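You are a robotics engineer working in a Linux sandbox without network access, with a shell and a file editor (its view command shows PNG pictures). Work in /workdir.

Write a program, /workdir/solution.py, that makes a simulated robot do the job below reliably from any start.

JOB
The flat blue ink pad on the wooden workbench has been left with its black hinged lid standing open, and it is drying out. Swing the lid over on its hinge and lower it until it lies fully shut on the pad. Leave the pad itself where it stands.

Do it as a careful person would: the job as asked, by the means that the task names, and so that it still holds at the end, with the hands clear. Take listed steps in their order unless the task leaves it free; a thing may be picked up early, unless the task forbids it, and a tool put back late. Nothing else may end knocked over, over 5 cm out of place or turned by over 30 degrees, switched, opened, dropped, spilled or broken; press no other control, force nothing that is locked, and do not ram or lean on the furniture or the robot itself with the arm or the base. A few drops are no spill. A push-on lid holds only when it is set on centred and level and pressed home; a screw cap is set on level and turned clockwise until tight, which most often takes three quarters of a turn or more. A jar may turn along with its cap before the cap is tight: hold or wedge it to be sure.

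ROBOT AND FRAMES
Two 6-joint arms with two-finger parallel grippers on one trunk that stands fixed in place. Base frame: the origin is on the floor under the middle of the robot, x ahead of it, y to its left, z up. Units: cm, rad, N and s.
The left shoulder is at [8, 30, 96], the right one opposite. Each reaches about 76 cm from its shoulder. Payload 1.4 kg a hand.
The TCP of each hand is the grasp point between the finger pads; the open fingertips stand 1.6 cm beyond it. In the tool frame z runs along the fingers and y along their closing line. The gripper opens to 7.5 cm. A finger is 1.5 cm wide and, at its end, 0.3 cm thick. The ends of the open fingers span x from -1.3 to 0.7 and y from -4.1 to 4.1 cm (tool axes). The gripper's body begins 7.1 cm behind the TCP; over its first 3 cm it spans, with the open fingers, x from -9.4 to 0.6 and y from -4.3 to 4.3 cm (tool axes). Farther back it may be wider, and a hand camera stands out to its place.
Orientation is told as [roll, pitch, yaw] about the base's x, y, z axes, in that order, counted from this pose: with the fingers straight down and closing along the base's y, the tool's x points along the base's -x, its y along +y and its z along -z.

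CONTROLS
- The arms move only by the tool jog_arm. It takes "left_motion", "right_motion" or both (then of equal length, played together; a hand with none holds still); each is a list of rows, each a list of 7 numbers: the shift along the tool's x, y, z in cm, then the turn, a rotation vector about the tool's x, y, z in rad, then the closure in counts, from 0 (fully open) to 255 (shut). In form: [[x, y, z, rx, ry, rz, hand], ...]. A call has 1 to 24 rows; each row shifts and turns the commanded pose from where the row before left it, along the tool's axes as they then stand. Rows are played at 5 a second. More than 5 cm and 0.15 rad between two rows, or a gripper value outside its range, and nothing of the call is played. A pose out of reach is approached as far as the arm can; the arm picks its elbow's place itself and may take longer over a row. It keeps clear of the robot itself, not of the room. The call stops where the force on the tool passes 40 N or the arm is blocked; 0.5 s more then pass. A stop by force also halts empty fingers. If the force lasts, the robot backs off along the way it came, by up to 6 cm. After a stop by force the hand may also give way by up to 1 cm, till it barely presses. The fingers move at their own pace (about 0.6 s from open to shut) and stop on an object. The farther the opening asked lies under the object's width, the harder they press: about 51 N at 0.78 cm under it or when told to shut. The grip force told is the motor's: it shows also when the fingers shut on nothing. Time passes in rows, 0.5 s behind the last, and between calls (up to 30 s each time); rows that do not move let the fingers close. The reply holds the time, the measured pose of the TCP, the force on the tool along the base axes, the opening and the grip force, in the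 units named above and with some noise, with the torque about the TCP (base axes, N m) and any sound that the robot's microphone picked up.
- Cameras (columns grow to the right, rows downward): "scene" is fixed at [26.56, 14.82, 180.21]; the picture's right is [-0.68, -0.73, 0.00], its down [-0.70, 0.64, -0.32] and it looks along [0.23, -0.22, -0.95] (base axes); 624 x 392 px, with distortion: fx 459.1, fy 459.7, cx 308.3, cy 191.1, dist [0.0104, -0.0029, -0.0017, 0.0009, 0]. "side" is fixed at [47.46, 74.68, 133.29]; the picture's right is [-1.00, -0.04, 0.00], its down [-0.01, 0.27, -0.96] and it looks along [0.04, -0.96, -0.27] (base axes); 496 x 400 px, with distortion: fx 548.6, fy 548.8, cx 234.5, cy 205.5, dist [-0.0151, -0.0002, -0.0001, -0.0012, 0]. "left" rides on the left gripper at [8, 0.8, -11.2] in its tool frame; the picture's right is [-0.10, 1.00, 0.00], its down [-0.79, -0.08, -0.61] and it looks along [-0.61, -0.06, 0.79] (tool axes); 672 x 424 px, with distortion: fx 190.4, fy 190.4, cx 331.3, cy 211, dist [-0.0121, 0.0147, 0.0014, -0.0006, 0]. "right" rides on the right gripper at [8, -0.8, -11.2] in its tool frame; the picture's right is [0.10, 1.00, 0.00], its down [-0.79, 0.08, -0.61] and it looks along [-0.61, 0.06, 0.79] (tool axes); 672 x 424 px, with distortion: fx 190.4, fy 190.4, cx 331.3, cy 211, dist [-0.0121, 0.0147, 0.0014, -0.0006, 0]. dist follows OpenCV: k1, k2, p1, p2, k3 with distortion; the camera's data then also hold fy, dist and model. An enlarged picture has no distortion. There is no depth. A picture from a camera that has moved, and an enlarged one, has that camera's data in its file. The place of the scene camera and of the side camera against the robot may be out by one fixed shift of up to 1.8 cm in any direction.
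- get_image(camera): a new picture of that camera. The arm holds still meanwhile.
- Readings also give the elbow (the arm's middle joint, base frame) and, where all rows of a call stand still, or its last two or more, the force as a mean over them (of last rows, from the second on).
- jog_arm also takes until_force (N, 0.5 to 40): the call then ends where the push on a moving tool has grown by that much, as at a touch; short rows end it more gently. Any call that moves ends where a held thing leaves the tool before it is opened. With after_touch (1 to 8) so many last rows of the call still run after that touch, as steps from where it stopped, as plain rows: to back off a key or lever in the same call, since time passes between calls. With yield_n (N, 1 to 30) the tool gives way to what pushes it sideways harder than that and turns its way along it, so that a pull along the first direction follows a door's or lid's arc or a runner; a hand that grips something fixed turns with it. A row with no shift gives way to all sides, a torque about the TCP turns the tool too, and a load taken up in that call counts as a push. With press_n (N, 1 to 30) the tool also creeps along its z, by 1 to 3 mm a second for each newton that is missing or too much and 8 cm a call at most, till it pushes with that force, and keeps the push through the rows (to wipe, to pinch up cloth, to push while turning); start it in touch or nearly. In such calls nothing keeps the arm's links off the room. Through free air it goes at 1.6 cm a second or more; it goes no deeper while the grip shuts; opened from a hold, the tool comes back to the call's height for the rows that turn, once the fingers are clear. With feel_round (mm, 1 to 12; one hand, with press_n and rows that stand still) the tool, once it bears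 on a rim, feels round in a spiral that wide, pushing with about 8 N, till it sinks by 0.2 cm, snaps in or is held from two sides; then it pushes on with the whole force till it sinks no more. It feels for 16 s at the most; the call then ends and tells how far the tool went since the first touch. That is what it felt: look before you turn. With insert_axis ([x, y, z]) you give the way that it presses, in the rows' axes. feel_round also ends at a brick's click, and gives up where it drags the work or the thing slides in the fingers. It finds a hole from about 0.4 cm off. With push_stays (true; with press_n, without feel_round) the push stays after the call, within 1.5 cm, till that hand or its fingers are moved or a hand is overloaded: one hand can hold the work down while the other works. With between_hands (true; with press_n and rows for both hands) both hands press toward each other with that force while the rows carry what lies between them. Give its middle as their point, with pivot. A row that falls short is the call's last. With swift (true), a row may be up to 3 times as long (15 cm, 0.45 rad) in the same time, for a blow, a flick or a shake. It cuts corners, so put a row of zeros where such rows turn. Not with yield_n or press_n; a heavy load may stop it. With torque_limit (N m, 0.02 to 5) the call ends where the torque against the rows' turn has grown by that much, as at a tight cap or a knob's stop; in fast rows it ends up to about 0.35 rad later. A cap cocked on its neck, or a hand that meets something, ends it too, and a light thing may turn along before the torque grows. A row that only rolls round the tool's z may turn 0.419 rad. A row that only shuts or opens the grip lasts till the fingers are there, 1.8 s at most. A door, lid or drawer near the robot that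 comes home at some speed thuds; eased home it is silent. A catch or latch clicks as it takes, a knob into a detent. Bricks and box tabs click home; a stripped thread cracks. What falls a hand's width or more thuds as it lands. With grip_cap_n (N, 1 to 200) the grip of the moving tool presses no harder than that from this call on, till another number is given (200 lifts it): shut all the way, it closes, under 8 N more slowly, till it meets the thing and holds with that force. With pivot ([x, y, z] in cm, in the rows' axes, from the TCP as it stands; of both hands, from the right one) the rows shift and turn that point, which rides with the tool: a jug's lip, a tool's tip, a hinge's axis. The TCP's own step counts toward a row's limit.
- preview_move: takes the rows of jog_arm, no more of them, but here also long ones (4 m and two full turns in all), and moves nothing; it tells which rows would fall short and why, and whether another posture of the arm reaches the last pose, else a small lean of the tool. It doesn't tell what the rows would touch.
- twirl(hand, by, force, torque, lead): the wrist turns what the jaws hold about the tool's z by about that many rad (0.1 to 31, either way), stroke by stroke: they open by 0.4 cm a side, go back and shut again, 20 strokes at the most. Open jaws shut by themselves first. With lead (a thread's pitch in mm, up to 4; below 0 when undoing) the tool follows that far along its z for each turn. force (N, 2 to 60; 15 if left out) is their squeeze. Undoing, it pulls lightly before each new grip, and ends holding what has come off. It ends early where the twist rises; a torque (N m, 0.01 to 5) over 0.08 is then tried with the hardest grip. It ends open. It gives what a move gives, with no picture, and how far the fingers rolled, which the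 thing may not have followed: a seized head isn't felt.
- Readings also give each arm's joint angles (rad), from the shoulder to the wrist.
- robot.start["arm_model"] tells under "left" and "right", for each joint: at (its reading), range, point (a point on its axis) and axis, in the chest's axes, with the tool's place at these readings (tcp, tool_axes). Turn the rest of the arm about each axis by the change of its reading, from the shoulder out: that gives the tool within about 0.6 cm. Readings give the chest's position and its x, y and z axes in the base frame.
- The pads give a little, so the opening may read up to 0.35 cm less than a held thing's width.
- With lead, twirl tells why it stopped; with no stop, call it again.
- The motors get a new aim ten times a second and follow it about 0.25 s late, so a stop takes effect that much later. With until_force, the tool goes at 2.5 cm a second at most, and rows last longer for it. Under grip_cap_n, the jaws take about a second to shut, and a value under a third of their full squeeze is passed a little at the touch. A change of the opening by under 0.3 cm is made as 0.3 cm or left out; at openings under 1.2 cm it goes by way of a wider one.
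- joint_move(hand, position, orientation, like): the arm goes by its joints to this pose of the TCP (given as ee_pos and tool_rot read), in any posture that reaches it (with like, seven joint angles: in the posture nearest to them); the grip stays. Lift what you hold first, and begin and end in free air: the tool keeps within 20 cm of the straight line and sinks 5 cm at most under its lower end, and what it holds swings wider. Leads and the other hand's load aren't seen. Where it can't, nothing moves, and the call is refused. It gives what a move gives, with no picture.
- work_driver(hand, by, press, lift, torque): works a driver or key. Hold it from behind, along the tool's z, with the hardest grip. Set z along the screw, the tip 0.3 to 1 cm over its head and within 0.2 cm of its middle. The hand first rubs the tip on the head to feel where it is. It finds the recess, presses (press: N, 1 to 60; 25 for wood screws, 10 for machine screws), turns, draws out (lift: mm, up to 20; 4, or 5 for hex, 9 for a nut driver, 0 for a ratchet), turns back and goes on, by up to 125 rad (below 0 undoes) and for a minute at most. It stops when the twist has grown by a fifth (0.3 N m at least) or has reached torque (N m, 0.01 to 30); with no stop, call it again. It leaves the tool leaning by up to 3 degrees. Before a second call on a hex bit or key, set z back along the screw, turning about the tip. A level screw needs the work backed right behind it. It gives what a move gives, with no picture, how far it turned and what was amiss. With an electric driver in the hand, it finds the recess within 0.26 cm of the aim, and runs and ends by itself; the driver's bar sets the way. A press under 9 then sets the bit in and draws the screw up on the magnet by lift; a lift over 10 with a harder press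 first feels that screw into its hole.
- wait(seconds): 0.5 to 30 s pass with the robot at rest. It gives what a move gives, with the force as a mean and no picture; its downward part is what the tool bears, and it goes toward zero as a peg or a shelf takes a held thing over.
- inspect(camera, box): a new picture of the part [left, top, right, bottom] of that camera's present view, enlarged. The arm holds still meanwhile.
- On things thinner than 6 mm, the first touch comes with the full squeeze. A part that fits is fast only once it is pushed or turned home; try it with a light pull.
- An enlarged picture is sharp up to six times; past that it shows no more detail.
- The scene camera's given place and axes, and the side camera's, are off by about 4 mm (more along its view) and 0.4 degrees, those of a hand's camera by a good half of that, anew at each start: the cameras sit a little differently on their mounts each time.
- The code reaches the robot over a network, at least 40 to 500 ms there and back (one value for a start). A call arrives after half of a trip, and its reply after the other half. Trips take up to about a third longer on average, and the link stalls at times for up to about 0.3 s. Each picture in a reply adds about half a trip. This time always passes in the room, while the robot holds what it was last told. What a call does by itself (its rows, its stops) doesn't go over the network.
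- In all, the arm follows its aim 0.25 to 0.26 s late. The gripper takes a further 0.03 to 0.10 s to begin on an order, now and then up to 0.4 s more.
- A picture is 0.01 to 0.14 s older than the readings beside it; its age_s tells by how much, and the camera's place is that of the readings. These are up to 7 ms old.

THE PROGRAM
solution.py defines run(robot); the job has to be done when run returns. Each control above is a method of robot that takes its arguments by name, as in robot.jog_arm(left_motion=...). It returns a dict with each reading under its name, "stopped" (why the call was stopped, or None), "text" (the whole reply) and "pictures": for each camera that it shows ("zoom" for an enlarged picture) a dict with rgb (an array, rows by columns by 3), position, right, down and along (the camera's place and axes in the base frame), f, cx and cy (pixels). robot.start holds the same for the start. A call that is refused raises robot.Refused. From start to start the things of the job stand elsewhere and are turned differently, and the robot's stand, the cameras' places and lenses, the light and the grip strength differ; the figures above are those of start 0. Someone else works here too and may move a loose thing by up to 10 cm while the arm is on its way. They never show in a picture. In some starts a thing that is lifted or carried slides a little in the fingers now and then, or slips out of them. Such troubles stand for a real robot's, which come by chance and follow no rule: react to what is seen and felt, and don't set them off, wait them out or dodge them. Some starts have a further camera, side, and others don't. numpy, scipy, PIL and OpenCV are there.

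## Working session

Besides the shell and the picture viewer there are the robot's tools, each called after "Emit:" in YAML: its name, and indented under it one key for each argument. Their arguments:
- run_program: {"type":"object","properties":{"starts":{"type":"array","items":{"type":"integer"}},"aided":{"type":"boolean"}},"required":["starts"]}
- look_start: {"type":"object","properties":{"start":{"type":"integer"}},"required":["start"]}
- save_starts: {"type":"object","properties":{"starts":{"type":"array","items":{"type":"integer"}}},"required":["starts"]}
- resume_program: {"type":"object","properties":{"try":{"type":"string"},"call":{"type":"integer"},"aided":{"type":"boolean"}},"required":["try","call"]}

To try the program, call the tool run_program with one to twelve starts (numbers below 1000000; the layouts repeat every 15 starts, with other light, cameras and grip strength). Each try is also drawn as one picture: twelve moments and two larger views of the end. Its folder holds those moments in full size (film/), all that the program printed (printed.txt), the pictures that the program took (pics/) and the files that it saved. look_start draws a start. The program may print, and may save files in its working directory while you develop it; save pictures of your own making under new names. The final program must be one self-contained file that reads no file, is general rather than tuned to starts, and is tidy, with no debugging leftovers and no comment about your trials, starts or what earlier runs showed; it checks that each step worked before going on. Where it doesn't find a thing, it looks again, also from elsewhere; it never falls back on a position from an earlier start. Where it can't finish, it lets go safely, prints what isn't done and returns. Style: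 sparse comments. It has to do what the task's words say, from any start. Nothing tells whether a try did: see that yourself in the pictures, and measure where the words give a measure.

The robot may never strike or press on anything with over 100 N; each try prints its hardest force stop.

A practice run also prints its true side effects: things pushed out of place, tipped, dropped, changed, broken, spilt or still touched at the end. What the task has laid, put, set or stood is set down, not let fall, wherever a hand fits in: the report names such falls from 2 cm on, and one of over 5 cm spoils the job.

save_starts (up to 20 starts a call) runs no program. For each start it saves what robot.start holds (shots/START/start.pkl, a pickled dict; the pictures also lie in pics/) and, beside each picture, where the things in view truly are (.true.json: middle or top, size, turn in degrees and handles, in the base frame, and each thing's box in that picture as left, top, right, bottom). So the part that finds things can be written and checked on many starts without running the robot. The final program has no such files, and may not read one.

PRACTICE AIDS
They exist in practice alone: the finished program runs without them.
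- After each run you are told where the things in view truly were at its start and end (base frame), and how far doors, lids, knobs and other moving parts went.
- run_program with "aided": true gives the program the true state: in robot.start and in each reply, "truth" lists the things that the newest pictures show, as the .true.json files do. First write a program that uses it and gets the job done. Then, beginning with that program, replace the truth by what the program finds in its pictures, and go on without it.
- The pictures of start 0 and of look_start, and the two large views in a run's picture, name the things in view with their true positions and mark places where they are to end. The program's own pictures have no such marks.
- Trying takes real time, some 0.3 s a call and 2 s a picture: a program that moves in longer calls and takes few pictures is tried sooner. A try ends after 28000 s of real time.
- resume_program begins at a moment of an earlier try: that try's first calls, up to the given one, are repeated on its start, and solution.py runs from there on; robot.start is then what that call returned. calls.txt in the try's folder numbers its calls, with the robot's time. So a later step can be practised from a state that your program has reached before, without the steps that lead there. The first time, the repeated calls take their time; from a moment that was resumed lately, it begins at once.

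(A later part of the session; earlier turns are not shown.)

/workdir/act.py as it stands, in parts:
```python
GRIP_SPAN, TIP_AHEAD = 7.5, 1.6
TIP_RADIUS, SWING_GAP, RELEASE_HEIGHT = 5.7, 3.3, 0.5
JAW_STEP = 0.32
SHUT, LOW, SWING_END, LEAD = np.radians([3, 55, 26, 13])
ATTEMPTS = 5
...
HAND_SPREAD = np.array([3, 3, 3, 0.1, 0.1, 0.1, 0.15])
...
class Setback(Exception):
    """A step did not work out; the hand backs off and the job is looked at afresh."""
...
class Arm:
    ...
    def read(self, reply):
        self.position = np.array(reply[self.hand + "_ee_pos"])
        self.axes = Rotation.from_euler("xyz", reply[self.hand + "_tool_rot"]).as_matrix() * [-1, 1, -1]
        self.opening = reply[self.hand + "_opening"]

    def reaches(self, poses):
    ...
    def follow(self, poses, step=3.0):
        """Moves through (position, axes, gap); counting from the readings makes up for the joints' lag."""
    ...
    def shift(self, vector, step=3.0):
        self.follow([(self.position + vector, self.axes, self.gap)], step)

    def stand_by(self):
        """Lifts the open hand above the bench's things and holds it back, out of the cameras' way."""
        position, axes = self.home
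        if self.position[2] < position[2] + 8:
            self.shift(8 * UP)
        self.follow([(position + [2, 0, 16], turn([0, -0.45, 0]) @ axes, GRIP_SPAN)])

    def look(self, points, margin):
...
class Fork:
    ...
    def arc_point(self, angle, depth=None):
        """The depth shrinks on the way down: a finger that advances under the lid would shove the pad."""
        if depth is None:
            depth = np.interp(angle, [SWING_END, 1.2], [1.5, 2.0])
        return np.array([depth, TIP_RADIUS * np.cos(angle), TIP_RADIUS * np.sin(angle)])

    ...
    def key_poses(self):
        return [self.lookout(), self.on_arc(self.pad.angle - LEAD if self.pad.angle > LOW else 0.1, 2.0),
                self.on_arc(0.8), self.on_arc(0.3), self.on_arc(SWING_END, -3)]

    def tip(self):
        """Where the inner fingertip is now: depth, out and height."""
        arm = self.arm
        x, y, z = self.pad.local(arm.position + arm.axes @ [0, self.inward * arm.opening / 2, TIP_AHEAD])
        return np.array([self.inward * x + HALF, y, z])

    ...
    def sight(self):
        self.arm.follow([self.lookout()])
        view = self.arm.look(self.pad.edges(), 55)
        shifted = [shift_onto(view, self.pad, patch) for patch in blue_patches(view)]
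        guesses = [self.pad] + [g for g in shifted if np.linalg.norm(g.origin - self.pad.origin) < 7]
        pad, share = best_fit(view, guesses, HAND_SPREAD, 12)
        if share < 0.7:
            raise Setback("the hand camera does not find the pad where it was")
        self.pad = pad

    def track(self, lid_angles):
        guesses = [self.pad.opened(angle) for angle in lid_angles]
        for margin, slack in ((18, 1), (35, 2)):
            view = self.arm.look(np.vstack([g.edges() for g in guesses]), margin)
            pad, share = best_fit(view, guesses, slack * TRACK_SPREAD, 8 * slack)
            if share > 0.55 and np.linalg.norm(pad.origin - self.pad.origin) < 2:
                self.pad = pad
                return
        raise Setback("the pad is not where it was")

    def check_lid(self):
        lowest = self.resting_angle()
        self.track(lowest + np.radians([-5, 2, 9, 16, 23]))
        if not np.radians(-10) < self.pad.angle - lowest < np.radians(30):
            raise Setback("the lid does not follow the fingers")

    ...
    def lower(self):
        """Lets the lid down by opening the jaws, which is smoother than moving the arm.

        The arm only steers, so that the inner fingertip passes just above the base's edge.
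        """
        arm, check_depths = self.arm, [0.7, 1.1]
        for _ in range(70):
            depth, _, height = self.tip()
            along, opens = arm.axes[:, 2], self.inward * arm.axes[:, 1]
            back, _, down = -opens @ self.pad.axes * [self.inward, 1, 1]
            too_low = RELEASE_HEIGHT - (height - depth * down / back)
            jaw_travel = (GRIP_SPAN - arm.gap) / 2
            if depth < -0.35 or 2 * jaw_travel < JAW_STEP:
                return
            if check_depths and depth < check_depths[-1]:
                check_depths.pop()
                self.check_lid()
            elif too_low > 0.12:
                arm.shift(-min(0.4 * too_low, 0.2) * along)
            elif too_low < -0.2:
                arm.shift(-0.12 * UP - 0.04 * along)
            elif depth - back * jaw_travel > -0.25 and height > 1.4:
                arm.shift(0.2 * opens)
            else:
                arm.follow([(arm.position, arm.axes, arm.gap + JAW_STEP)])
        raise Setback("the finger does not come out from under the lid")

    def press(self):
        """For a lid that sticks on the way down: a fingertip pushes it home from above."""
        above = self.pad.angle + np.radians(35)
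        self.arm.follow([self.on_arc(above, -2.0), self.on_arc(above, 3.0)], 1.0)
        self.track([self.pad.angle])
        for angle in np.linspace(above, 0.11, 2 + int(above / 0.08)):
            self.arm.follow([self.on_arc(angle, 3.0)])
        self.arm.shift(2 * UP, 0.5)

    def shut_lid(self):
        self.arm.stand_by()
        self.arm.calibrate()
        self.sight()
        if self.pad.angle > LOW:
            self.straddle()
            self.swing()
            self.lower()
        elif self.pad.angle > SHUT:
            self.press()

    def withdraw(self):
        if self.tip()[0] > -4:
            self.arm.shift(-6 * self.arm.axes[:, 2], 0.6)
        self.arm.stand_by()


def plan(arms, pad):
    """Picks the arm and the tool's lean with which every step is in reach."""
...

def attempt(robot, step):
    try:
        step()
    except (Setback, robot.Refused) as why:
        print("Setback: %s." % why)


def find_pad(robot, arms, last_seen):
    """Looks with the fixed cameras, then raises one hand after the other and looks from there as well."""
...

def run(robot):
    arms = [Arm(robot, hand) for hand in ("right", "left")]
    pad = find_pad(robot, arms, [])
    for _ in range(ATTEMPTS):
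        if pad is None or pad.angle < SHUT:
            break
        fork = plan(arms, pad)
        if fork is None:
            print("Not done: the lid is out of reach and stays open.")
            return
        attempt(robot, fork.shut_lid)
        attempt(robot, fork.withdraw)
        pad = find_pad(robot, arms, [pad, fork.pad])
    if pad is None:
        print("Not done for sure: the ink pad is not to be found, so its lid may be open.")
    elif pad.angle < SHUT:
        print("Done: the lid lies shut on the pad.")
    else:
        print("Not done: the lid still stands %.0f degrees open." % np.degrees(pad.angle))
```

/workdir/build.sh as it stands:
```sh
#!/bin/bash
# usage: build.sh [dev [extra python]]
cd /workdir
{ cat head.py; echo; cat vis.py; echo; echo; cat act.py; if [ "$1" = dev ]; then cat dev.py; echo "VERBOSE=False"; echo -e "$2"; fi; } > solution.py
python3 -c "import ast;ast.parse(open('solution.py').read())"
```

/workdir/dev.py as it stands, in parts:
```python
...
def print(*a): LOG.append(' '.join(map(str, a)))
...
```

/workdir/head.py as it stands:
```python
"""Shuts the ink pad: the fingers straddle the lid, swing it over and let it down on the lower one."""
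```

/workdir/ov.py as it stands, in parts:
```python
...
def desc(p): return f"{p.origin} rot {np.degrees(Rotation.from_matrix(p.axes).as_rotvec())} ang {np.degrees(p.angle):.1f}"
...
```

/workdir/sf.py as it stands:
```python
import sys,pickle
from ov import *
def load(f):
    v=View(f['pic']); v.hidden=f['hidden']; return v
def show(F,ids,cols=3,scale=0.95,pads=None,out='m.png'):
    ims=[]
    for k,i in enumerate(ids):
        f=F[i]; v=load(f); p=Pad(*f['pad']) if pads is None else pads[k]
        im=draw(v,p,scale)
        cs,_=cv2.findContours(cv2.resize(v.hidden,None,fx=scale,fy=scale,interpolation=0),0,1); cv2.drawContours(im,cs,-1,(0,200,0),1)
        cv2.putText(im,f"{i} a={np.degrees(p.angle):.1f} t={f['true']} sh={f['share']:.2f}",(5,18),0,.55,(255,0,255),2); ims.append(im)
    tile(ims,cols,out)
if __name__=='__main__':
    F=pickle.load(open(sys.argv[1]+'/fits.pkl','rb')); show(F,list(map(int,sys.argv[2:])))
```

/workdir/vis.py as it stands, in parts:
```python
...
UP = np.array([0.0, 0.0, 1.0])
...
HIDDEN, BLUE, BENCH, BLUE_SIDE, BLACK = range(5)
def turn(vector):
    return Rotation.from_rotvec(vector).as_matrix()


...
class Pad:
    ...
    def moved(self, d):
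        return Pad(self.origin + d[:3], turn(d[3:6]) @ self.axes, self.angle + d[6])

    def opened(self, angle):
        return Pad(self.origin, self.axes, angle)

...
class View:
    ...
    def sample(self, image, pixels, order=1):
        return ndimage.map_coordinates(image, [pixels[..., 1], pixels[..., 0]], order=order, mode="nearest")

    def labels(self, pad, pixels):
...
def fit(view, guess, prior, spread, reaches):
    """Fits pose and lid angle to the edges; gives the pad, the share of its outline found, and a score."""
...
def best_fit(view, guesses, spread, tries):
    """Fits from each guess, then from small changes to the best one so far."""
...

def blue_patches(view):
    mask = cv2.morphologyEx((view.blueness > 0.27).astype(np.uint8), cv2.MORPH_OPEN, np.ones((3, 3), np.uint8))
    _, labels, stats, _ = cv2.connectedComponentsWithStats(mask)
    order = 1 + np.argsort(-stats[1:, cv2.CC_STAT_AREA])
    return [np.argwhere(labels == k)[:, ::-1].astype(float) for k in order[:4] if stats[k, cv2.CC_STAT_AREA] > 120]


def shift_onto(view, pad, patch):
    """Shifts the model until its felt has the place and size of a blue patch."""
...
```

```bash
cd /workdir && cat ov.py && cat > t_closed.py <<'EOF'
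import sys,pickle,glob,time
exec(open('head.py').read()+open('vis.py').read())
from multiprocessing import Pool
np.set_printoptions(precision=2,suppress=True,linewidth=200)
def load(f):
    v=View(f['pic']); v.hidden=f['hidden']; return v
def job(d):
    F=pickle.load(open(d+'/fits.pkl','rb')); out=[]
    for i,f in enumerate(F):
        if f['spread'][3]==0.01 and f['true'] is not None and f['true']<1:
            G=[Pad(*g) for g in f['guesses']]
            for tries in (6,24):
                pad,sh=best_fit(load(f),G,f['spread'],tries)
                out.append('%d t%d %s a%.1f sh%.2f'%(i,tries,pad.origin-Pad(*F[0]['pad']).origin,np.degrees(pad.angle),sh))
    return d[5:]+' '+' | '.join(out)
D=sorted(sum([glob.glob(f'runs/{r}_start*') for r in sys.argv[1:]],[]))
with Pool(2) as P: print('\n'.join(P.map(job,D)))
EOF
python3 t_closed.py 009 010 011; python3 sf.py runs/011_start9 0 10 11
```

```text
import pickle,sys,cv2,numpy as np,time
from vis import *
np.set_printoptions(precision=2,suppress=True)
def draw(v,pad,scale=1.5,extra=()):
    im=cv2.resize(np.clip(v.rgb*1.6,0,255).astype(np.uint8),None,fx=scale,fy=scale,interpolation=cv2.INTER_CUBIC)
    def dot(p,c,r=1): cv2.circle(im,tuple(np.round((p+.5)*scale-.5).astype(int).tolist()),r,c,-1)
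    idx,t,n,w,ln,cr=match_edges(v,pad,3)
    for p in v.project(pad.edges()): 
        q=np.round((p+.5)*scale-.5).astype(int)
        if 0<=q[0]<im.shape[1] and 0<=q[1]<im.shape[0]: pass
    for p,tt,ww in zip(v.project(pad.edges()[idx]),t,w): dot(p,(0,255,255) if ww>.4 and np.linalg.norm(p-tt)<1.3 else (255,40,40))
    for p in extra: dot(v.project(p),(0,255,0),2)
    return im
def desc(p): return f"{p.origin} rot {np.degrees(Rotation.from_matrix(p.axes).as_rotvec())} ang {np.degrees(p.angle):.1f}"
def tile(ims,cols,out='m.png'):
    h=max(i.shape[0] for i in ims); w=max(i.shape[1] for i in ims)
    W=np.zeros((h*((len(ims)+cols-1)//cols),w*cols,3),np.uint8)
    for j,i in enumerate(ims): W[j//cols*h:j//cols*h+i.shape[0],j%cols*w:j%cols*w+i.shape[1]]=i
    cv2.imwrite(out,W[...,::-1])
def toolframe(v):
    B=np.array([[0.10,1.0,0],[-0.79,0.08,-0.61],[-0.61,0.06,0.79]]);u,_,vt=np.linalg.svd(B);B=u@vt
    R=v.axes.T@B; return v.position-R@[8,-0.8,-11.2],R
if __name__=='__main__':
    L=pickle.load(open('runs/004_start0/log.pkl','rb'))
    pad=Pad([63,-10,90.8],np.eye(3),np.radians(92.2)); ims=[]
    sp=np.array([3,3,3,.1,.1,.1,.3])
    for i in (2,3,1,5,9,13,17):
        v=View(L[i]['pictures']['zoom']); t=time.time()
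        p=shift_onto(v,pad,blue_patches(v)[0]); p,sh=fit(v,p,sp,(14,10,6,4,3,3)); print(i,desc(p),sh,time.time()-t,v.f)
        if i not in(2,3):
            c,R=toolframe(v); g=(7.49 if i<8 else 2.23)/2
            ex=[c+R@[x,s*g,1.6] for s in(-1,1) for x in(-1.3,0,.7)]
        else: ex=[]
        if i!=3: ims.append(draw(v,p,1.3,ex))
    tile(ims,2)
009_start0 10 t6 [0.02 0.07 0.12] a0.2 sh1.00 | 10 t24 [0.02 0.07 0.12] a0.2 sh1.00
009_start1 9 t6 [ 0.08  0.09 -0.13] a-0.2 sh0.99 | 9 t24 [ 0.08  0.09 -0.13] a-0.2 sh0.99
010_start0 10 t6 [0.02 0.07 0.09] a0.1 sh1.00 | 10 t24 [0.02 0.07 0.09] a0.1 sh1.00
010_start2 11 t6 [ 0.46 -0.06 -0.95] a1.4 sh0.96 | 11 t24 [ 0.46 -0.06 -0.95] a1.4 sh0.96
010_start4 13 t6 [0.   0.09 0.06] a0.4 sh0.99 | 13 t24 [0.   0.09 0.06] a0.4 sh0.99
010_start6 15 t6 [ 0.3  -0.05 -0.77] a-0.3 sh0.72 | 15 t24 [ 0.12  0.12 -0.12] a-0.1 sh0.99
010_start7 11 t6 [0.   0.06 0.05] a-0.6 sh0.92 | 11 t24 [-0.    0.06  0.1 ] a-1.2 sh0.92
010_start8 11 t6 [ 0.06  0.07 -0.05] a0.1 sh0.99 | 11 t24 [ 0.06  0.07 -0.05] a0.1 sh0.99
011_start10 13 t6 [ 0.17  0.07 -0.27] a-0.3 sh1.00 | 13 t24 [ 0.17  0.07 -0.27] a-0.3 sh1.00
011_start11 10 t6 [0.02 0.11 0.23] a0.2 sh1.00 | 10 t24 [0.03 0.1  0.17] a0.1 sh0.99
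011_start6 11 t6 [-0.    0.1  -0.09] a-0.2 sh0.99 | 11 t24 [-0.    0.1  -0.09] a-0.2 sh0.99
011_start7 11 t6 [-0.03  0.04  0.03] a-0.6 sh0.91 | 11 t24 [-0.03  0.04  0.08] a-1.3 sh0.91
011_start9 10 t6 [-0.13  0.1   0.06] a-2.1 sh0.51 | 10 t24 [-0.33 -0.36  3.05] a13.7 sh0.81 | 11 t6 [-0.8  -0.41  3.52] a-0.9 sh0.74 | 11 t24 [-0.08  0.47 -0.23] a-0.4 sh0.68
```

View /workdir/m.png

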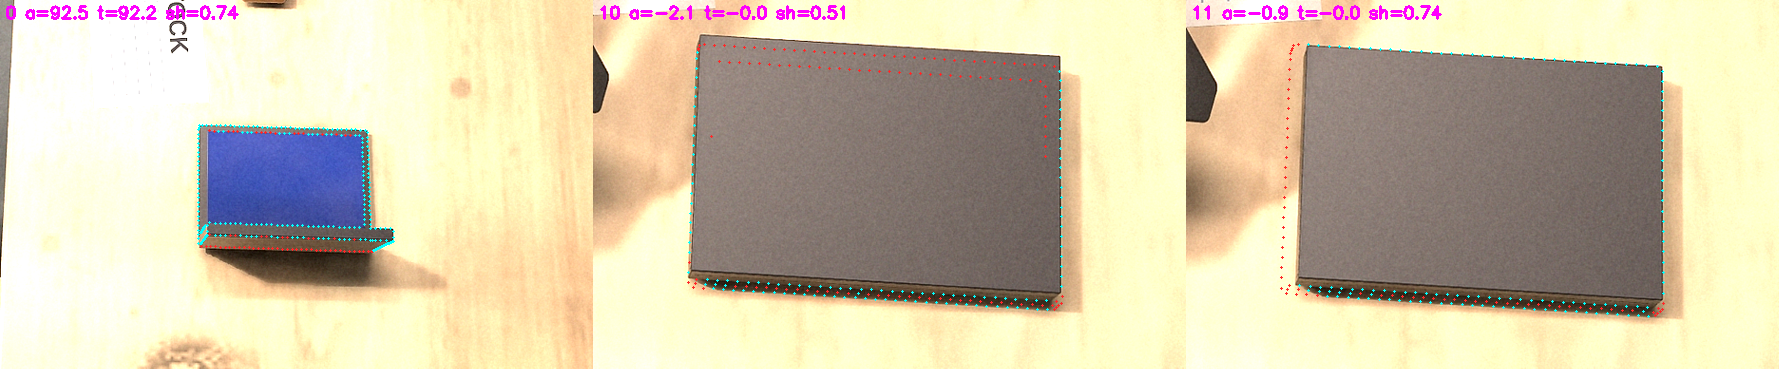

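```bash
cd /workdir && cp act.py act_v2.py && python3 - <<'EOF'
s=open('act.py').read()
def rep(a,b):
    global s
    assert s.count(a)==1,(a,s.count(a))
    s=s.replace(a,b)
rep("SHUT, LOW, SWING_END, LEAD = np.radians([3, 55, 26, 13])","SHUT, FLAT, LOW, SWING_END, LEAD = np.radians([3, 34, 55, 29, 13])")
rep("[1.5, 2.0])","[1.6, 2.0])")
rep('''        shifted = [shift_onto(view, self.pad, patch) for patch in blue_patches(view)]
        guesses = [self.pad] + [g for g in shifted if np.linalg.norm(g.origin - self.pad.origin) < 7]
        pad, share = best_fit(view, guesses, HAND_SPREAD, 12)
''','''        leaned = [self.pad.moved(np.r_[0, 0, 0, 0.08 * lean, 0]) for lean in (*np.eye(3), *-np.eye(3))]
        shifted = [shift_onto(view, g, patch) for g in [self.pad] + leaned for patch in blue_patches(view)]
        guesses = [self.pad] + [g for g in shifted if np.linalg.norm(g.origin - self.pad.origin) < 7]
        pad, share = best_fit(view, guesses, HAND_SPREAD, 16)
''')
rep('''                self.pad = pad
                return
        raise Setback("the pad is not where it was")
''','''                # A flat lid's edges crowd the base's, so such a picture tells only the lid's angle.
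                self.pad = pad if pad.angle > FLAT else self.pad.opened(pad.angle)
                return
        raise Setback("the pad is not where it was")
''')
a=s.index("        arm, check_depths = self.arm, [0.7, 1.1]")
b=s.index("    def press(self):")
s=s[:a]+'''        arm, clearance, nudges, checked = self.arm, RELEASE_HEIGHT, 16, False
        for _ in range(70):
            depth, _, height = self.tip()
            along, opens = arm.axes[:, 2], self.inward * arm.axes[:, 1]
            back, _, down = -opens @ self.pad.axes * [self.inward, 1, 1]
            too_low = clearance - (height - depth * down / back)
            jaw_travel = (GRIP_SPAN - arm.gap) / 2
            if depth < -0.35 or 2 * jaw_travel < JAW_STEP:
                return
            if depth < 0.8 and not checked:
                self.check_lid()
                checked = True
            elif too_low > 0.12:
                arm.shift(-min(0.4 * too_low, 0.2) * along)
            elif too_low < -0.2 and nudges:
                arm.shift(-0.12 * UP - 0.04 * along)
                nudges -= 1
            elif depth - back * jaw_travel > -0.25 and height > 1.5 and nudges:
                arm.shift(0.2 * opens)
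                nudges -= 1
            else:
                arm.follow([(arm.position, arm.axes, arm.gap + JAW_STEP)])
                if height < 1.5 and height - self.tip()[2] < 0.03:
                    clearance += 0.2  # the finger has come to rest on the pad
        raise Setback("the finger does not come out from under the lid")

'''+s[b:]
rep('''        self.arm.shift(2 * UP, 0.5)

''','''        self.arm.shift(2 * UP, 0.5)

    def back_out(self):
        if self.tip()[0] > -3:
            self.arm.shift(-2.5 * self.arm.axes[:, 2], 0.5)
            self.arm.shift(-4 * self.arm.axes[:, 2], 1.0)

''')
rep('''            self.press()

    def withdraw(self):
        if self.tip()[0] > -4:
            self.arm.shift(-6 * self.arm.axes[:, 2], 0.6)
        self.arm.stand_by()
''','''            self.press()
        self.back_out()
        self.track(np.radians([0, 4, 10, 20, 35]))
        if self.pad.angle > SHUT:
            raise Setback("the lid has not come all the way down")
''')
rep('''def attempt(robot, step):
    try:
        step()
    except (Setback, robot.Refused) as why:
        print("Setback: %s." % why)
''','''def attempt(robot, step):
    try:
        step()
    except (Setback, robot.Refused) as why:
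        print("Setback: %s." % why)
        return False
    return True
''')
a=s.index("def run(robot):")
s=s[:a]+'''def run(robot):
    arms = [Arm(robot, hand) for hand in ("right", "left")]
    last_seen = []
    for _ in range(ATTEMPTS):
        pad = find_pad(robot, arms, last_seen)
        if pad is None:
            print("Not done: the ink pad is not to be found, so its lid may still be open.")
            return
        if pad.angle < SHUT:
            break
        fork = plan(arms, pad)
        if fork is None:
            print("Not done: the lid is out of reach and stays open.")
            return
        shut = attempt(robot, fork.shut_lid)
        attempt(robot, fork.back_out)
        attempt(robot, fork.arm.stand_by)
        if shut:
            break
        last_seen = [pad, fork.pad]
    else:
        print("Not done: the lid has not been seen to lie shut.")
        return
    print("Done: the lid lies shut on the pad.")
'''
open('act.py','w').write(s)
EOF
cat > t_sight2.py <<'EOF'
import sys,pickle,glob,time
exec(open('head.py').read()+open('vis.py').read())
from multiprocessing import Pool
np.set_printoptions(precision=1,suppress=True,linewidth=200)
def load(f):
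    v=View(f['pic']); v.hidden=f['hidden']; return v
def rv(p): return np.degrees(Rotation.from_matrix(p.axes).as_rotvec())
def job(d):
    F=pickle.load(open(d+'/fits.pkl','rb')); out=[]
    ref=[Pad(*f['pad']) for f in F if f['spread'][0]<2 and f['true']<70][0]
    for f in F:
        if f['spread'][3]==0.1:
            view=load(f); p0=Pad(*f['guesses'][0]); t=time.process_time()
            leaned = [p0.moved(np.r_[0, 0, 0, 0.08 * lean, 0]) for lean in (*np.eye(3), *-np.eye(3))]
            shifted = [shift_onto(view, g, patch) for g in [p0] + leaned for patch in blue_patches(view)]
            G = [p0] + [g for g in shifted if np.linalg.norm(g.origin - p0.origin) < 7]
            pad,sh=best_fit(view,G,f['spread'],16); old=Pad(*f['pad'])
            out.append('new %s %s %.2f old %s %s %.2f  %.1fs'%(pad.origin-ref.origin,rv(pad)-rv(ref),sh,old.origin-ref.origin,rv(old)-rv(ref),f['share'],time.process_time()-t))
    return d[5:]+' '+'\n      '.join(out)
D=sorted(sum([glob.glob(f'runs/{r}_start*') for r in sys.argv[1:]],[]))
with Pool(2) as P: print('\n'.join(P.map(job,D)))
EOF
python3 t_sight2.py 009 010 011
```

```text
009_start0 new [-0.4 -0.8 -1.1] [-0.5  0.1 -0.6] 0.91 old [-0.3 -0.8 -1.1] [-0.5  0.1 -0.6] 0.91  1.7s
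009_start1 new [ 0.1  0.  -0.2] [0.1 0.6 0.4] 0.93 old [ 0.1  0.  -0.2] [0.1 0.6 0.4] 0.93  1.7s
010_start0 new [-0.4 -0.8 -1. ] [-0.5  0.1 -0.6] 0.92 old [-0.4 -0.8 -1. ] [-0.5  0.1 -0.6] 0.92  1.7s
010_start2 new [-0.  -0.4 -0.1] [-0.3  0.6 -0.6] 0.92 old [-0.  -0.4 -0.1] [-0.3  0.6 -0.6] 0.92  1.6s
010_start4 new [ 0.6 -0.   0.1] [0.5 0.2 1.5] 0.92 old [ 0.6 -0.   0.1] [0.5 0.2 1.5] 0.92  1.6s
010_start6 new [0.7 0.2 0.2] [0.8 0.1 2.1] 0.91 old [25.6 -1.9  9. ] [ 0.8  1.1 -0. ] 0.78  1.6s
      new [0.8 0.3 0.1] [1.2 0.1 3.2] 0.89 old [0.8 0.3 0.1] [1.3 0.1 3.2] 0.89  1.6s
010_start7 new [0.3 0.1 0.5] [-0.2  0.4 -0.1] 0.86 old [0.3 0.1 0.5] [-0.1  0.4 -0.1] 0.86  1.7s
010_start8 new [-0.   0.2  0.2] [-0.1 -0.5 -0.3] 0.88 old [-0.   0.2  0.2] [-0.1 -0.5 -0.3] 0.88  1.6s
011_start10 new [-0.8 -0.5  0. ] [-2.  -7.  -2.2] 0.74 old [-0.9 -0.5  0.1] [-2.  -6.9 -2.1] 0.77  1.0s
011_start11 new [0.9 0.1 0.4] [0.6 0.1 2.1] 0.92 old [0.8 0.1 0.4] [0.7 0.1 2.2] 0.94  1.5s
011_start6 new [0.7 0.3 0.1] [1.1 0.2 2.7] 0.87 old [0.7 0.3 0.1] [1.1 0.1 2.7] 0.89  1.6s
011_start7 new [0.3 0.2 0.5] [-0.1  0.4 -0.1] 0.85 old [0.3 0.2 0.5] [-0.2  0.4 -0.1] 0.85  1.7s
011_start9 new [ 0.4  0.  -0.1] [0.1 0.2 0.6] 0.88 old [ 0.4  0.  -0.1] [0.1 0.2 0.6] 0.88  1.6s
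```

```bash
cd /workdir && cat > t_s10.py <<'EOF'
from sf import *
F=pickle.load(open('runs/011_start10/fits.pkl','rb')); f=F[1]; view=load(f); p0=Pad(*f['guesses'][0])
print(desc(p0)); 
P=blue_patches(view); print([len(p) for p in P])
leaned = [p0.moved(np.r_[0, 0, 0, 0.08 * lean, 0]) for lean in (*np.eye(3), *-np.eye(3))]
S=[shift_onto(view,g,P[0]) for g in [p0]+leaned]
for g in S: print(desc(g))
ref=Pad(*F[7]['pad']); print('ref',desc(ref))
HS=np.array([3, 3, 3, 0.1, 0.1, 0.1, 0.15])
r=fit(view,ref,ref,HS,(16,10,7,5,3,3)); print(desc(r[0]),r[1:])
r2=fit(view,Pad(*f['pad']),p0,HS,(3,3)); print(desc(r2[0]),r2[1:])
show(F,[1,1,1,1],2,1.2,[p0,S[0],r[0],r2[0]])
EOF
python3 t_s10.py
```

```text
[ 62.77 -14.84  89.75] rot [-0.23  0.26  0.32] ang 92.1
[2175, 193]
[ 69.84 -14.43  81.61] rot [-0.23  0.26  0.32] ang 92.1
[ 69.86 -14.39  81.31] rot [4.36 0.25 0.33] ang 92.1
[ 67.99 -14.73  82.66] rot [-0.21  4.85  0.33] ang 92.1
[ 69.86 -14.39  81.77] rot [-0.24  0.25  4.9 ] ang 92.1
[ 69.55 -14.51  82.1 ] rot [-4.81  0.28  0.31] ang 92.1
[ 71.75 -14.11  80.5 ] rot [-0.24 -4.32  0.31] ang 92.1
[ 69.19 -14.64  81.89] rot [-0.22  0.27 -4.26] ang 92.1
ref [ 63.07 -15.86  88.57] rot [-0.28  5.23 -1.34] ang 92.5
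[ 63.93 -16.13  87.52] rot [-0.74  7.44 -0.3 ] ang 92.2 (np.float64(0.6442603609251913), np.float64(34.935275327161314))
[ 62.38 -16.32  88.56] rot [-2.69 -2.07 -2.99] ang 93.4 (np.float64(0.7418220793145732), np.float64(63.598006494691845))
```

View /workdir/m.png

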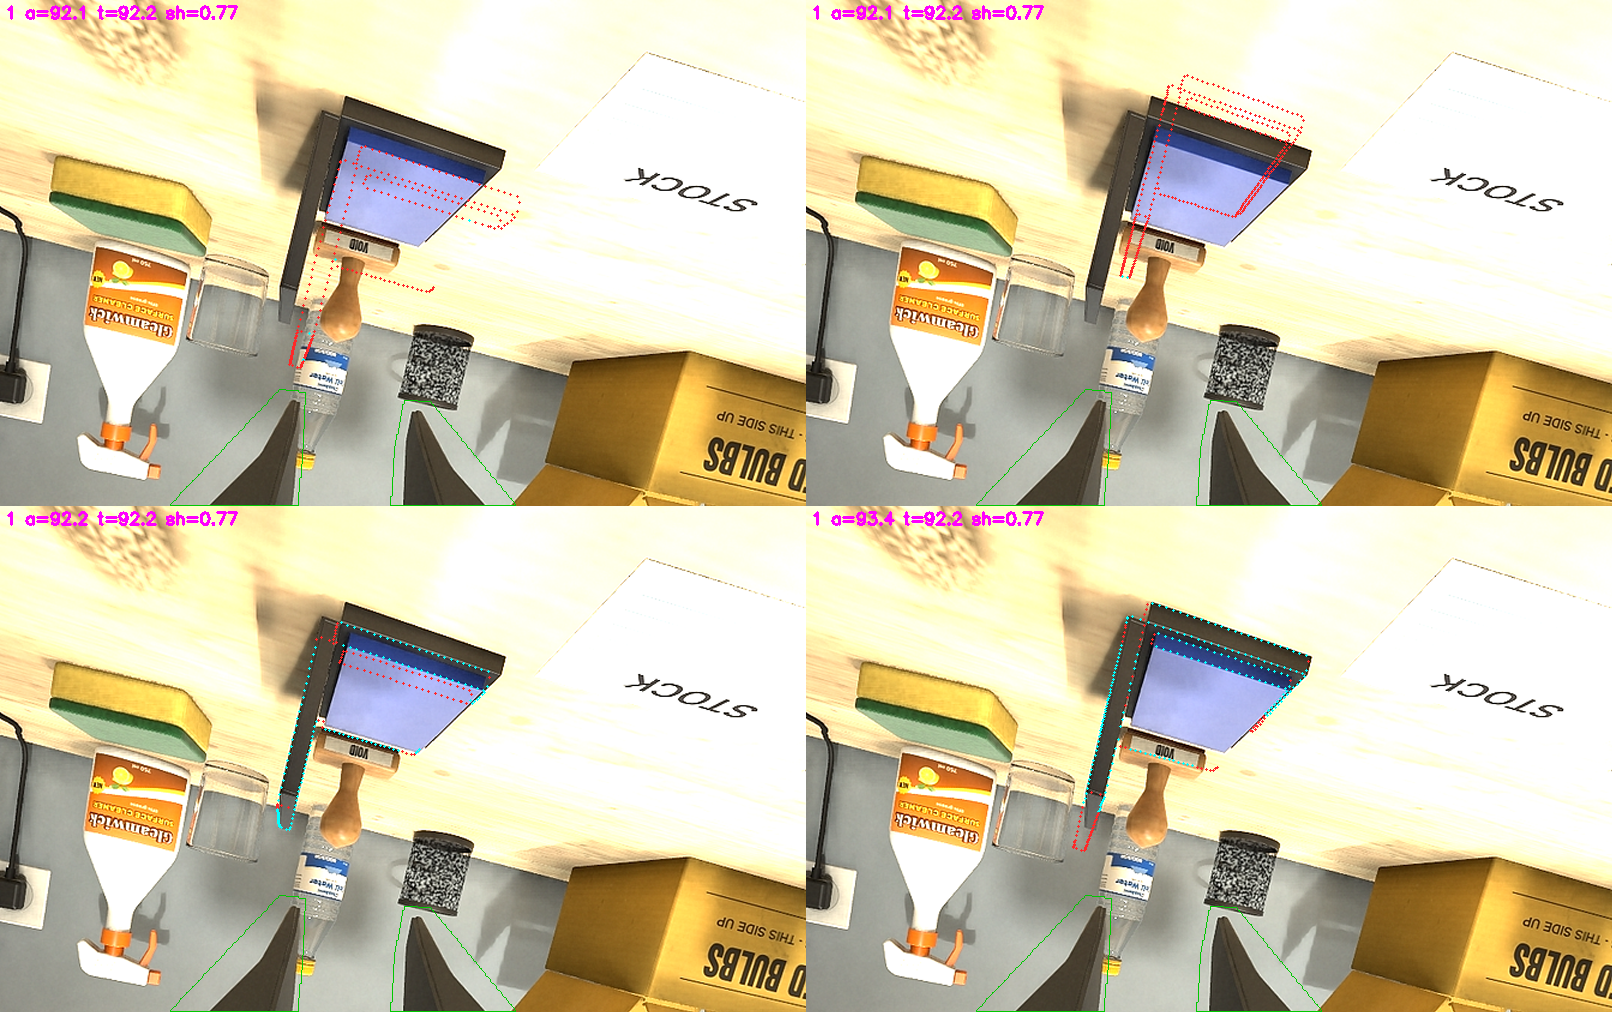

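```bash
cd /workdir && cat > t_blue.py <<'EOF'
from sf import *
import glob
for d in sorted(glob.glob('runs/009_*')+glob.glob('runs/01[01]_*')):
    F=pickle.load(open(d+'/fits.pkl','rb')); out=[]
    for i,f in enumerate(F[:4]):
        v=load(f); p=Pad(*f['pad'])
        grid=np.mgrid[0:v.size[0]:3,0:v.size[1]:3].reshape(2,-1).T.astype(float)
        L=v.labels(p,grid); b=v.sample(v.blueness,grid)
        if (L==BLUE).sum()<10: continue
        out.append('felt %.2f/%.2f blk %.2f bench %.2f/%.2f'%(np.percentile(b[L==BLUE],20),np.median(b[L==BLUE]),np.percentile(b[L>=BLACK],80),np.median(b[L==BENCH]),np.percentile(b[L==BENCH],95)))
    print(d[5:],' | '.join(out[:3]))
EOF
python3 t_blue.py
```

```text
009_start0 felt 0.64/0.67 blk 0.25 bench -0.25/-0.19 | felt 0.30/0.32 blk 0.03 bench -0.24/0.04 | felt 0.24/0.25 blk -0.06 bench -0.23/0.04
009_start1 felt 0.64/0.67 blk 0.18 bench -0.34/-0.03 | felt 0.26/0.27 blk -0.08 bench -0.40/-0.03 | felt 0.21/0.23 blk -0.19 bench -0.39/-0.05
010_start0 felt 0.64/0.67 blk 0.25 bench -0.25/-0.19 | felt 0.30/0.32 blk 0.03 bench -0.24/0.04 | felt 0.24/0.26 blk -0.06 bench -0.23/0.04
010_start2 felt 0.61/0.64 blk 0.05 bench -0.35/-0.05 | felt 0.28/0.30 blk -0.04 bench -0.35/-0.01 | felt 0.21/0.23 blk -0.12 bench -0.34/-0.01
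010_start4 felt 0.61/0.64 blk 0.15 bench -0.32/-0.27 | felt 0.27/0.29 blk -0.03 bench -0.32/-0.00 | felt 0.22/0.24 blk -0.09 bench -0.31/-0.01
010_start6 felt 0.57/0.61 blk 0.08 bench -0.41/-0.33 | felt 0.57/0.61 blk 0.08 bench -0.41/-0.33 | felt 0.21/0.23 blk -0.11 bench -0.43/-0.06
010_start7 felt 0.65/0.68 blk 0.13 bench -0.29/-0.02 | felt 0.28/0.30 blk -0.08 bench -0.33/0.01 | felt 0.23/0.25 blk -0.08 bench -0.31/0.00
010_start8 felt 0.63/0.66 blk 0.20 bench -0.28/-0.22 | felt 0.28/0.30 blk 0.00 bench -0.31/0.01 | felt 0.22/0.24 blk -0.04 bench -0.30/0.01
011_start10 felt 0.56/0.60 blk 0.14 bench -0.40/-0.09 | felt -0.05/0.23 blk -0.08 bench -0.41/-0.01 | felt -0.41/0.11 blk -0.13 bench -0.39/-0.05
011_start11 felt 0.62/0.65 blk 0.16 bench -0.35/-0.02 | felt 0.28/0.30 blk 0.00 bench -0.29/0.02 | felt 0.25/0.27 blk -0.07 bench -0.29/0.03
011_start6 felt 0.57/0.61 blk 0.08 bench -0.41/-0.33 | felt 0.22/0.24 blk -0.11 bench -0.43/-0.06 | felt 0.17/0.19 blk -0.25 bench -0.41/-0.06
011_start7 felt 0.65/0.68 blk 0.13 bench -0.29/-0.02 | felt 0.28/0.30 blk -0.10 bench -0.33/0.01 | felt 0.23/0.25 blk -0.08 bench -0.31/0.00
011_start9 felt 0.60/0.63 blk -0.12 bench -0.42/-0.13 | felt 0.34/0.36 blk 0.05 bench -0.25/0.07 | felt 0.28/0.30 blk -0.06 bench -0.24/0.07
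```

```bash
cd /workdir && python3 - <<'EOF'
s=open('vis.py').read()
s=s.replace('''def blue_patches(view):
    mask = cv2.morphologyEx((view.blueness > 0.27).astype''','''def blue_patches(view, least=0.27):
    mask = cv2.morphologyEx((view.blueness > least).astype''')
open('vis.py','w').write(s)
s=open('t_sight2.py').read()
s=s.replace("for patch in blue_patches(view)]","for patch in blue_patches(view,0.14)]")
s=s.replace("            pad,sh=best_fit(view,G,f['spread'],16)","""            if MODE=='grid': G=[p0.moved(np.r_[a*view.axes[0]+b*view.axes[1],0,0,0,0]) for a in np.arange(-3,3.1,1) for b in np.arange(-3,3.1,1)]
            pad,sh=best_fit(view,G,f['spread'],16)""").replace("D=sorted","MODE=sys.argv.pop(1)\nD=sorted")
open('t_sight2.py','w').write(s)
EOF
python3 t_sight2.py blue 009 010 011; python3 t_sight2.py grid 009 010 011
```

```text
009_start0 new [-0.4 -0.8 -1.1] [-0.5  0.1 -0.6] 0.91 old [-0.3 -0.8 -1.1] [-0.5  0.1 -0.6] 0.91  1.8s
009_start1 new [ 0.1  0.  -0.2] [0.1 0.6 0.4] 0.93 old [ 0.1  0.  -0.2] [0.1 0.6 0.4] 0.93  1.8s
010_start0 new [-0.4 -0.8 -1. ] [-0.5  0.1 -0.6] 0.91 old [-0.4 -0.8 -1. ] [-0.5  0.1 -0.6] 0.92  1.7s
010_start2 new [-0.  -0.4 -0.1] [-0.3  0.6 -0.5] 0.92 old [-0.  -0.4 -0.1] [-0.3  0.6 -0.6] 0.92  1.7s
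010_start4 new [ 0.6 -0.   0.1] [0.5 0.2 1.5] 0.92 old [ 0.6 -0.   0.1] [0.5 0.2 1.5] 0.92  1.6s
010_start6 new [0.7 0.2 0.2] [0.8 0.2 2.2] 0.92 old [25.6 -1.9  9. ] [ 0.8  1.1 -0. ] 0.78  1.7s
      new [0.3 0.  0.3] [-0.3  0.3 -0.2] 0.85 old [0.8 0.3 0.1] [1.3 0.1 3.2] 0.89  1.8s
010_start7 new [0.3 0.1 0.5] [-0.1  0.4 -0.1] 0.86 old [0.3 0.1 0.5] [-0.1  0.4 -0.1] 0.86  1.9s
010_start8 new [-0.   0.2  0.2] [-0.1 -0.5 -0.3] 0.88 old [-0.   0.2  0.2] [-0.1 -0.5 -0.3] 0.88  1.8s
011_start10 new [-0.4 -0.3 -0.8] [-0.1 -0.7  0.1] 0.91 old [-0.9 -0.5  0.1] [-2.  -6.9 -2.1] 0.77  1.8s
011_start11 new [0.8 0.1 0.4] [0.7 0.1 2.2] 0.94 old [0.8 0.1 0.4] [0.7 0.1 2.2] 0.94  1.7s
011_start6 new [0.3 0.1 0.3] [-0.2  0.3 -0.1] 0.86 old [0.7 0.3 0.1] [1.1 0.1 2.7] 0.89  1.8s
011_start7 new [0.3 0.2 0.5] [-0.1  0.4 -0.1] 0.85 old [0.3 0.2 0.5] [-0.2  0.4 -0.1] 0.85  1.8s
011_start9 new [ 0.4  0.  -0.1] [0.1 0.2 0.6] 0.88 old [ 0.4  0.  -0.1] [0.1 0.2 0.6] 0.88  1.8s
009_start0 new [-0.4 -0.8 -1.1] [-0.5  0.1 -0.6] 0.91 old [-0.3 -0.8 -1.1] [-0.5  0.1 -0.6] 0.91  5.6s
009_start1 new [ 0.1  0.  -0.2] [-0.   0.6  0.1] 0.92 old [ 0.1  0.  -0.2] [0.1 0.6 0.4] 0.93  5.7s
010_start0 new [-0.4 -0.8 -1. ] [-0.5  0.1 -0.6] 0.92 old [-0.4 -0.8 -1. ] [-0.5  0.1 -0.6] 0.92  5.7s
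010_start2 new [-0.  -0.4 -0.1] [-0.3  0.6 -0.6] 0.92 old [-0.  -0.4 -0.1] [-0.3  0.6 -0.6] 0.92  5.8s
010_start4 new [ 0.6 -0.   0.1] [0.5 0.2 1.5] 0.92 old [ 0.6 -0.   0.1] [0.5 0.2 1.5] 0.92  5.9s
010_start6 new [0.7 0.2 0.2] [0.8 0.2 2.2] 0.92 old [25.6 -1.9  9. ] [ 0.8  1.1 -0. ] 0.78  5.7s
      new [0.3 0.  0.3] [-0.3  0.3 -0.2] 0.85 old [0.8 0.3 0.1] [1.3 0.1 3.2] 0.89  5.6s
010_start7 new [0.3 0.1 0.5] [-0.1  0.4 -0.1] 0.86 old [0.3 0.1 0.5] [-0.1  0.4 -0.1] 0.86  5.8s
010_start8 new [-0.   0.2  0.2] [-0.1 -0.5 -0.3] 0.88 old [-0.   0.2  0.2] [-0.1 -0.5 -0.3] 0.88  5.7s
011_start10 new [-0.4 -0.3 -0.8] [-0.2 -0.7  0.1] 0.91 old [-0.9 -0.5  0.1] [-2.  -6.9 -2.1] 0.77  5.5s
011_start11 new [1.  0.3 0.3] [ 1.5 -0.1  4.1] 0.90 old [0.8 0.1 0.4] [0.7 0.1 2.2] 0.94  5.5s
011_start6 new [0.3 0.1 0.3] [-0.2  0.3 -0.1] 0.86 old [0.7 0.3 0.1] [1.1 0.1 2.7] 0.89  5.7s
011_start7 new [0.3 0.2 0.5] [-0.2  0.4 -0.1] 0.85 old [0.3 0.2 0.5] [-0.2  0.4 -0.1] 0.85  5.5s
011_start9 new [ 0.4  0.  -0.1] [0.1 0.2 0.6] 0.88 old [ 0.4  0.  -0.1] [0.1 0.2 0.6] 0.88  5.5s
```

```bash
cd /workdir && python3 - <<'EOF'
s=open('act.py').read()
def rep(a,b):
    global s
    assert s.count(a)==1,(a,s.count(a))
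    s=s.replace(a,b)
a=s.index("        leaned = [self.pad.moved")
b=s.index("    def track(self")
s=s[:a]+'''        grid = np.mgrid[-2:3, -2:3].reshape(2, -1).T @ (1.3 * view.axes[:2])
        guesses = [Pad(self.pad.origin + shift, self.pad.axes, self.pad.angle) for shift in grid]
        guesses += [shift_onto(view, self.pad, patch) for patch in blue_patches(view, 0.14)]
        pad, share = best_fit(view, guesses, HAND_SPREAD, 16)
        strayed = np.linalg.norm(pad.origin - self.pad.origin)
        if share < 0.7 or strayed > 7:
            raise Setback("the hand camera does not find the pad where it was")
        self.pad = pad
        if strayed > 3.5 and not self.arm.reaches(self.key_poses()):
            raise Setback("the pad has moved and needs another approach")

'''+s[b:]
rep("guesses += [shift_onto(view, self.pad, patch) for patch in blue_patches(view, 0.14)]\n","""shifted = [shift_onto(view, self.pad, patch) for patch in blue_patches(view, 0.14)]
        guesses += [g for g in shifted if np.linalg.norm(g.origin - self.pad.origin) < 7]
""")
rep('''        strayed = np.linalg.norm(pad.origin - self.pad.origin)
        if share < 0.7 or strayed > 7:
            raise Setback("the hand camera does not find the pad where it was")
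        self.pad = pad
''','''        if share < 0.7:
            raise Setback("the hand camera does not find the pad where it was")
        strayed, self.pad = np.linalg.norm(pad.origin - self.pad.origin), pad
''')
rep('''        if self.position[2] < position[2] + 8:
            self.shift(8 * UP)
        self.follow([(position + [2, 0, 16], turn([0, -0.45, 0]) @ axes, GRIP_SPAN)])
''','''        lift = np.clip(position[2] + 16 - self.position[2], 0, 8)
        self.follow([(self.position + lift * UP, self.axes, self.gap),
                     (position + [2, 0, 16], turn([0, -0.45, 0]) @ axes, GRIP_SPAN)])
''')
open('act.py','w').write(s)
EOF
./build.sh dev "VERBOSE=True" && sed -n '/def sight/,/^def plan/p' act.py
```

```text
    def sight(self):
        self.arm.follow([self.lookout()])
        view = self.arm.look(self.pad.edges(), 55)
        grid = np.mgrid[-2:3, -2:3].reshape(2, -1).T @ (1.3 * view.axes[:2])
        guesses = [Pad(self.pad.origin + shift, self.pad.axes, self.pad.angle) for shift in grid]
        shifted = [shift_onto(view, self.pad, patch) for patch in blue_patches(view, 0.14)]
        guesses += [g for g in shifted if np.linalg.norm(g.origin - self.pad.origin) < 7]
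        pad, share = best_fit(view, guesses, HAND_SPREAD, 16)
        if share < 0.7:
            raise Setback("the hand camera does not find the pad where it was")
        strayed, self.pad = np.linalg.norm(pad.origin - self.pad.origin), pad
        if strayed > 3.5 and not self.arm.reaches(self.key_poses()):
            raise Setback("the pad has moved and needs another approach")

    def track(self, lid_angles):
        guesses = [self.pad.opened(angle) for angle in lid_angles]
        for margin, slack in ((18, 1), (35, 2)):
            view = self.arm.look(np.vstack([g.edges() for g in guesses]), margin)
            pad, share = best_fit(view, guesses, slack * TRACK_SPREAD, 8 * slack)
            if share > 0.55 and np.linalg.norm(pad.origin - self.pad.origin) < 2:
                # A flat lid's edges crowd the base's, so such a picture tells only the lid's angle.
                self.pad = pad if pad.angle > FLAT else self.pad.opened(pad.angle)
                return
        raise Setback("the pad is not where it was")

    def check_lid(self):
        lowest = self.resting_angle()
        self.track(lowest + np.radians([-5, 2, 9, 16, 23]))
        if not np.radians(-10) < self.pad.angle - lowest < np.radians(30):
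            raise Setback("the lid does not follow the fingers")

    def straddle(self):
        for depth, tolerance in ((-3.0, 1.5), (-1.2, 0.6), (None, 0.6)):
            for _ in range(4):
                self.arm.follow([self.on_arc(self.pad.angle - LEAD, depth)], 1.0)
                self.track([self.pad.angle])
                if np.linalg.norm(self.tip() - self.arc_point(self.pad.angle - LEAD, depth)) < tolerance:
                    break
            else:
                raise Setback("the fingers do not line up with the lid")

    def swing(self):
        start = self.pad.angle - LEAD
        angles = np.linspace(start, SWING_END, 2 + int((start - SWING_END) / np.radians(20)))
        for a, b in zip(angles, angles[1:]):
            self.arm.follow([self.on_arc(angle) for angle in np.linspace(a, b, 9)[1:]])
            self.check_lid()

    def lower(self):
        """Lets the lid down by opening the jaws, which is smoother than moving the arm.

        The arm only steers, so that the inner fingertip passes just above the base's edge.
        """
        arm, clearance, nudges, checked = self.arm, RELEASE_HEIGHT, 16, False
        for _ in range(70):
            depth, _, height = self.tip()
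            along, opens = arm.axes[:, 2], self.inward * arm.axes[:, 1]
            back, _, down = -opens @ self.pad.axes * [self.inward, 1, 1]
            too_low = clearance - (height - depth * down / back)
            jaw_travel = (GRIP_SPAN - arm.gap) / 2
            if depth < -0.35 or 2 * jaw_travel < JAW_STEP:
                return
            if depth < 0.8 and not checked:
                self.check_lid()
                checked = True
            elif too_low > 0.12:
                arm.shift(-min(0.4 * too_low, 0.2) * along)
            elif too_low < -0.2 and nudges:
                arm.shift(-0.12 * UP - 0.04 * along)
                nudges -= 1
            elif depth - back * jaw_travel > -0.25 and height > 1.5 and nudges:
                arm.shift(0.2 * opens)
                nudges -= 1
            else:
                arm.follow([(arm.position, arm.axes, arm.gap + JAW_STEP)])
                if height < 1.5 and height - self.tip()[2] < 0.03:
                    clearance += 0.2  # the finger has come to rest on the pad
        raise Setback("the finger does not come out from under the lid")

    def press(self):
        """For a lid that sticks on the way down: a fingertip pushes it home from above."""
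        above = self.pad.angle + np.radians(35)
        self.arm.follow([self.on_arc(above, -2.0), self.on_arc(above, 3.0)], 1.0)
        self.track([self.pad.angle])
        for angle in np.linspace(above, 0.11, 2 + int(above / 0.08)):
            self.arm.follow([self.on_arc(angle, 3.0)])
        self.arm.shift(2 * UP, 0.5)

    def back_out(self):
        if self.tip()[0] > -3:
            self.arm.shift(-2.5 * self.arm.axes[:, 2], 0.5)
            self.arm.shift(-4 * self.arm.axes[:, 2], 1.0)

    def shut_lid(self):
        self.arm.stand_by()
        self.arm.calibrate()
        self.sight()
        if self.pad.angle > LOW:
            self.straddle()
            self.swing()
            self.lower()
        elif self.pad.angle > SHUT:
            self.press()
        self.back_out()
        self.track(np.radians([0, 4, 10, 20, 35]))
        if self.pad.angle > SHUT:
            raise Setback("the lid has not come all the way down")


def plan(arms, pad):
```

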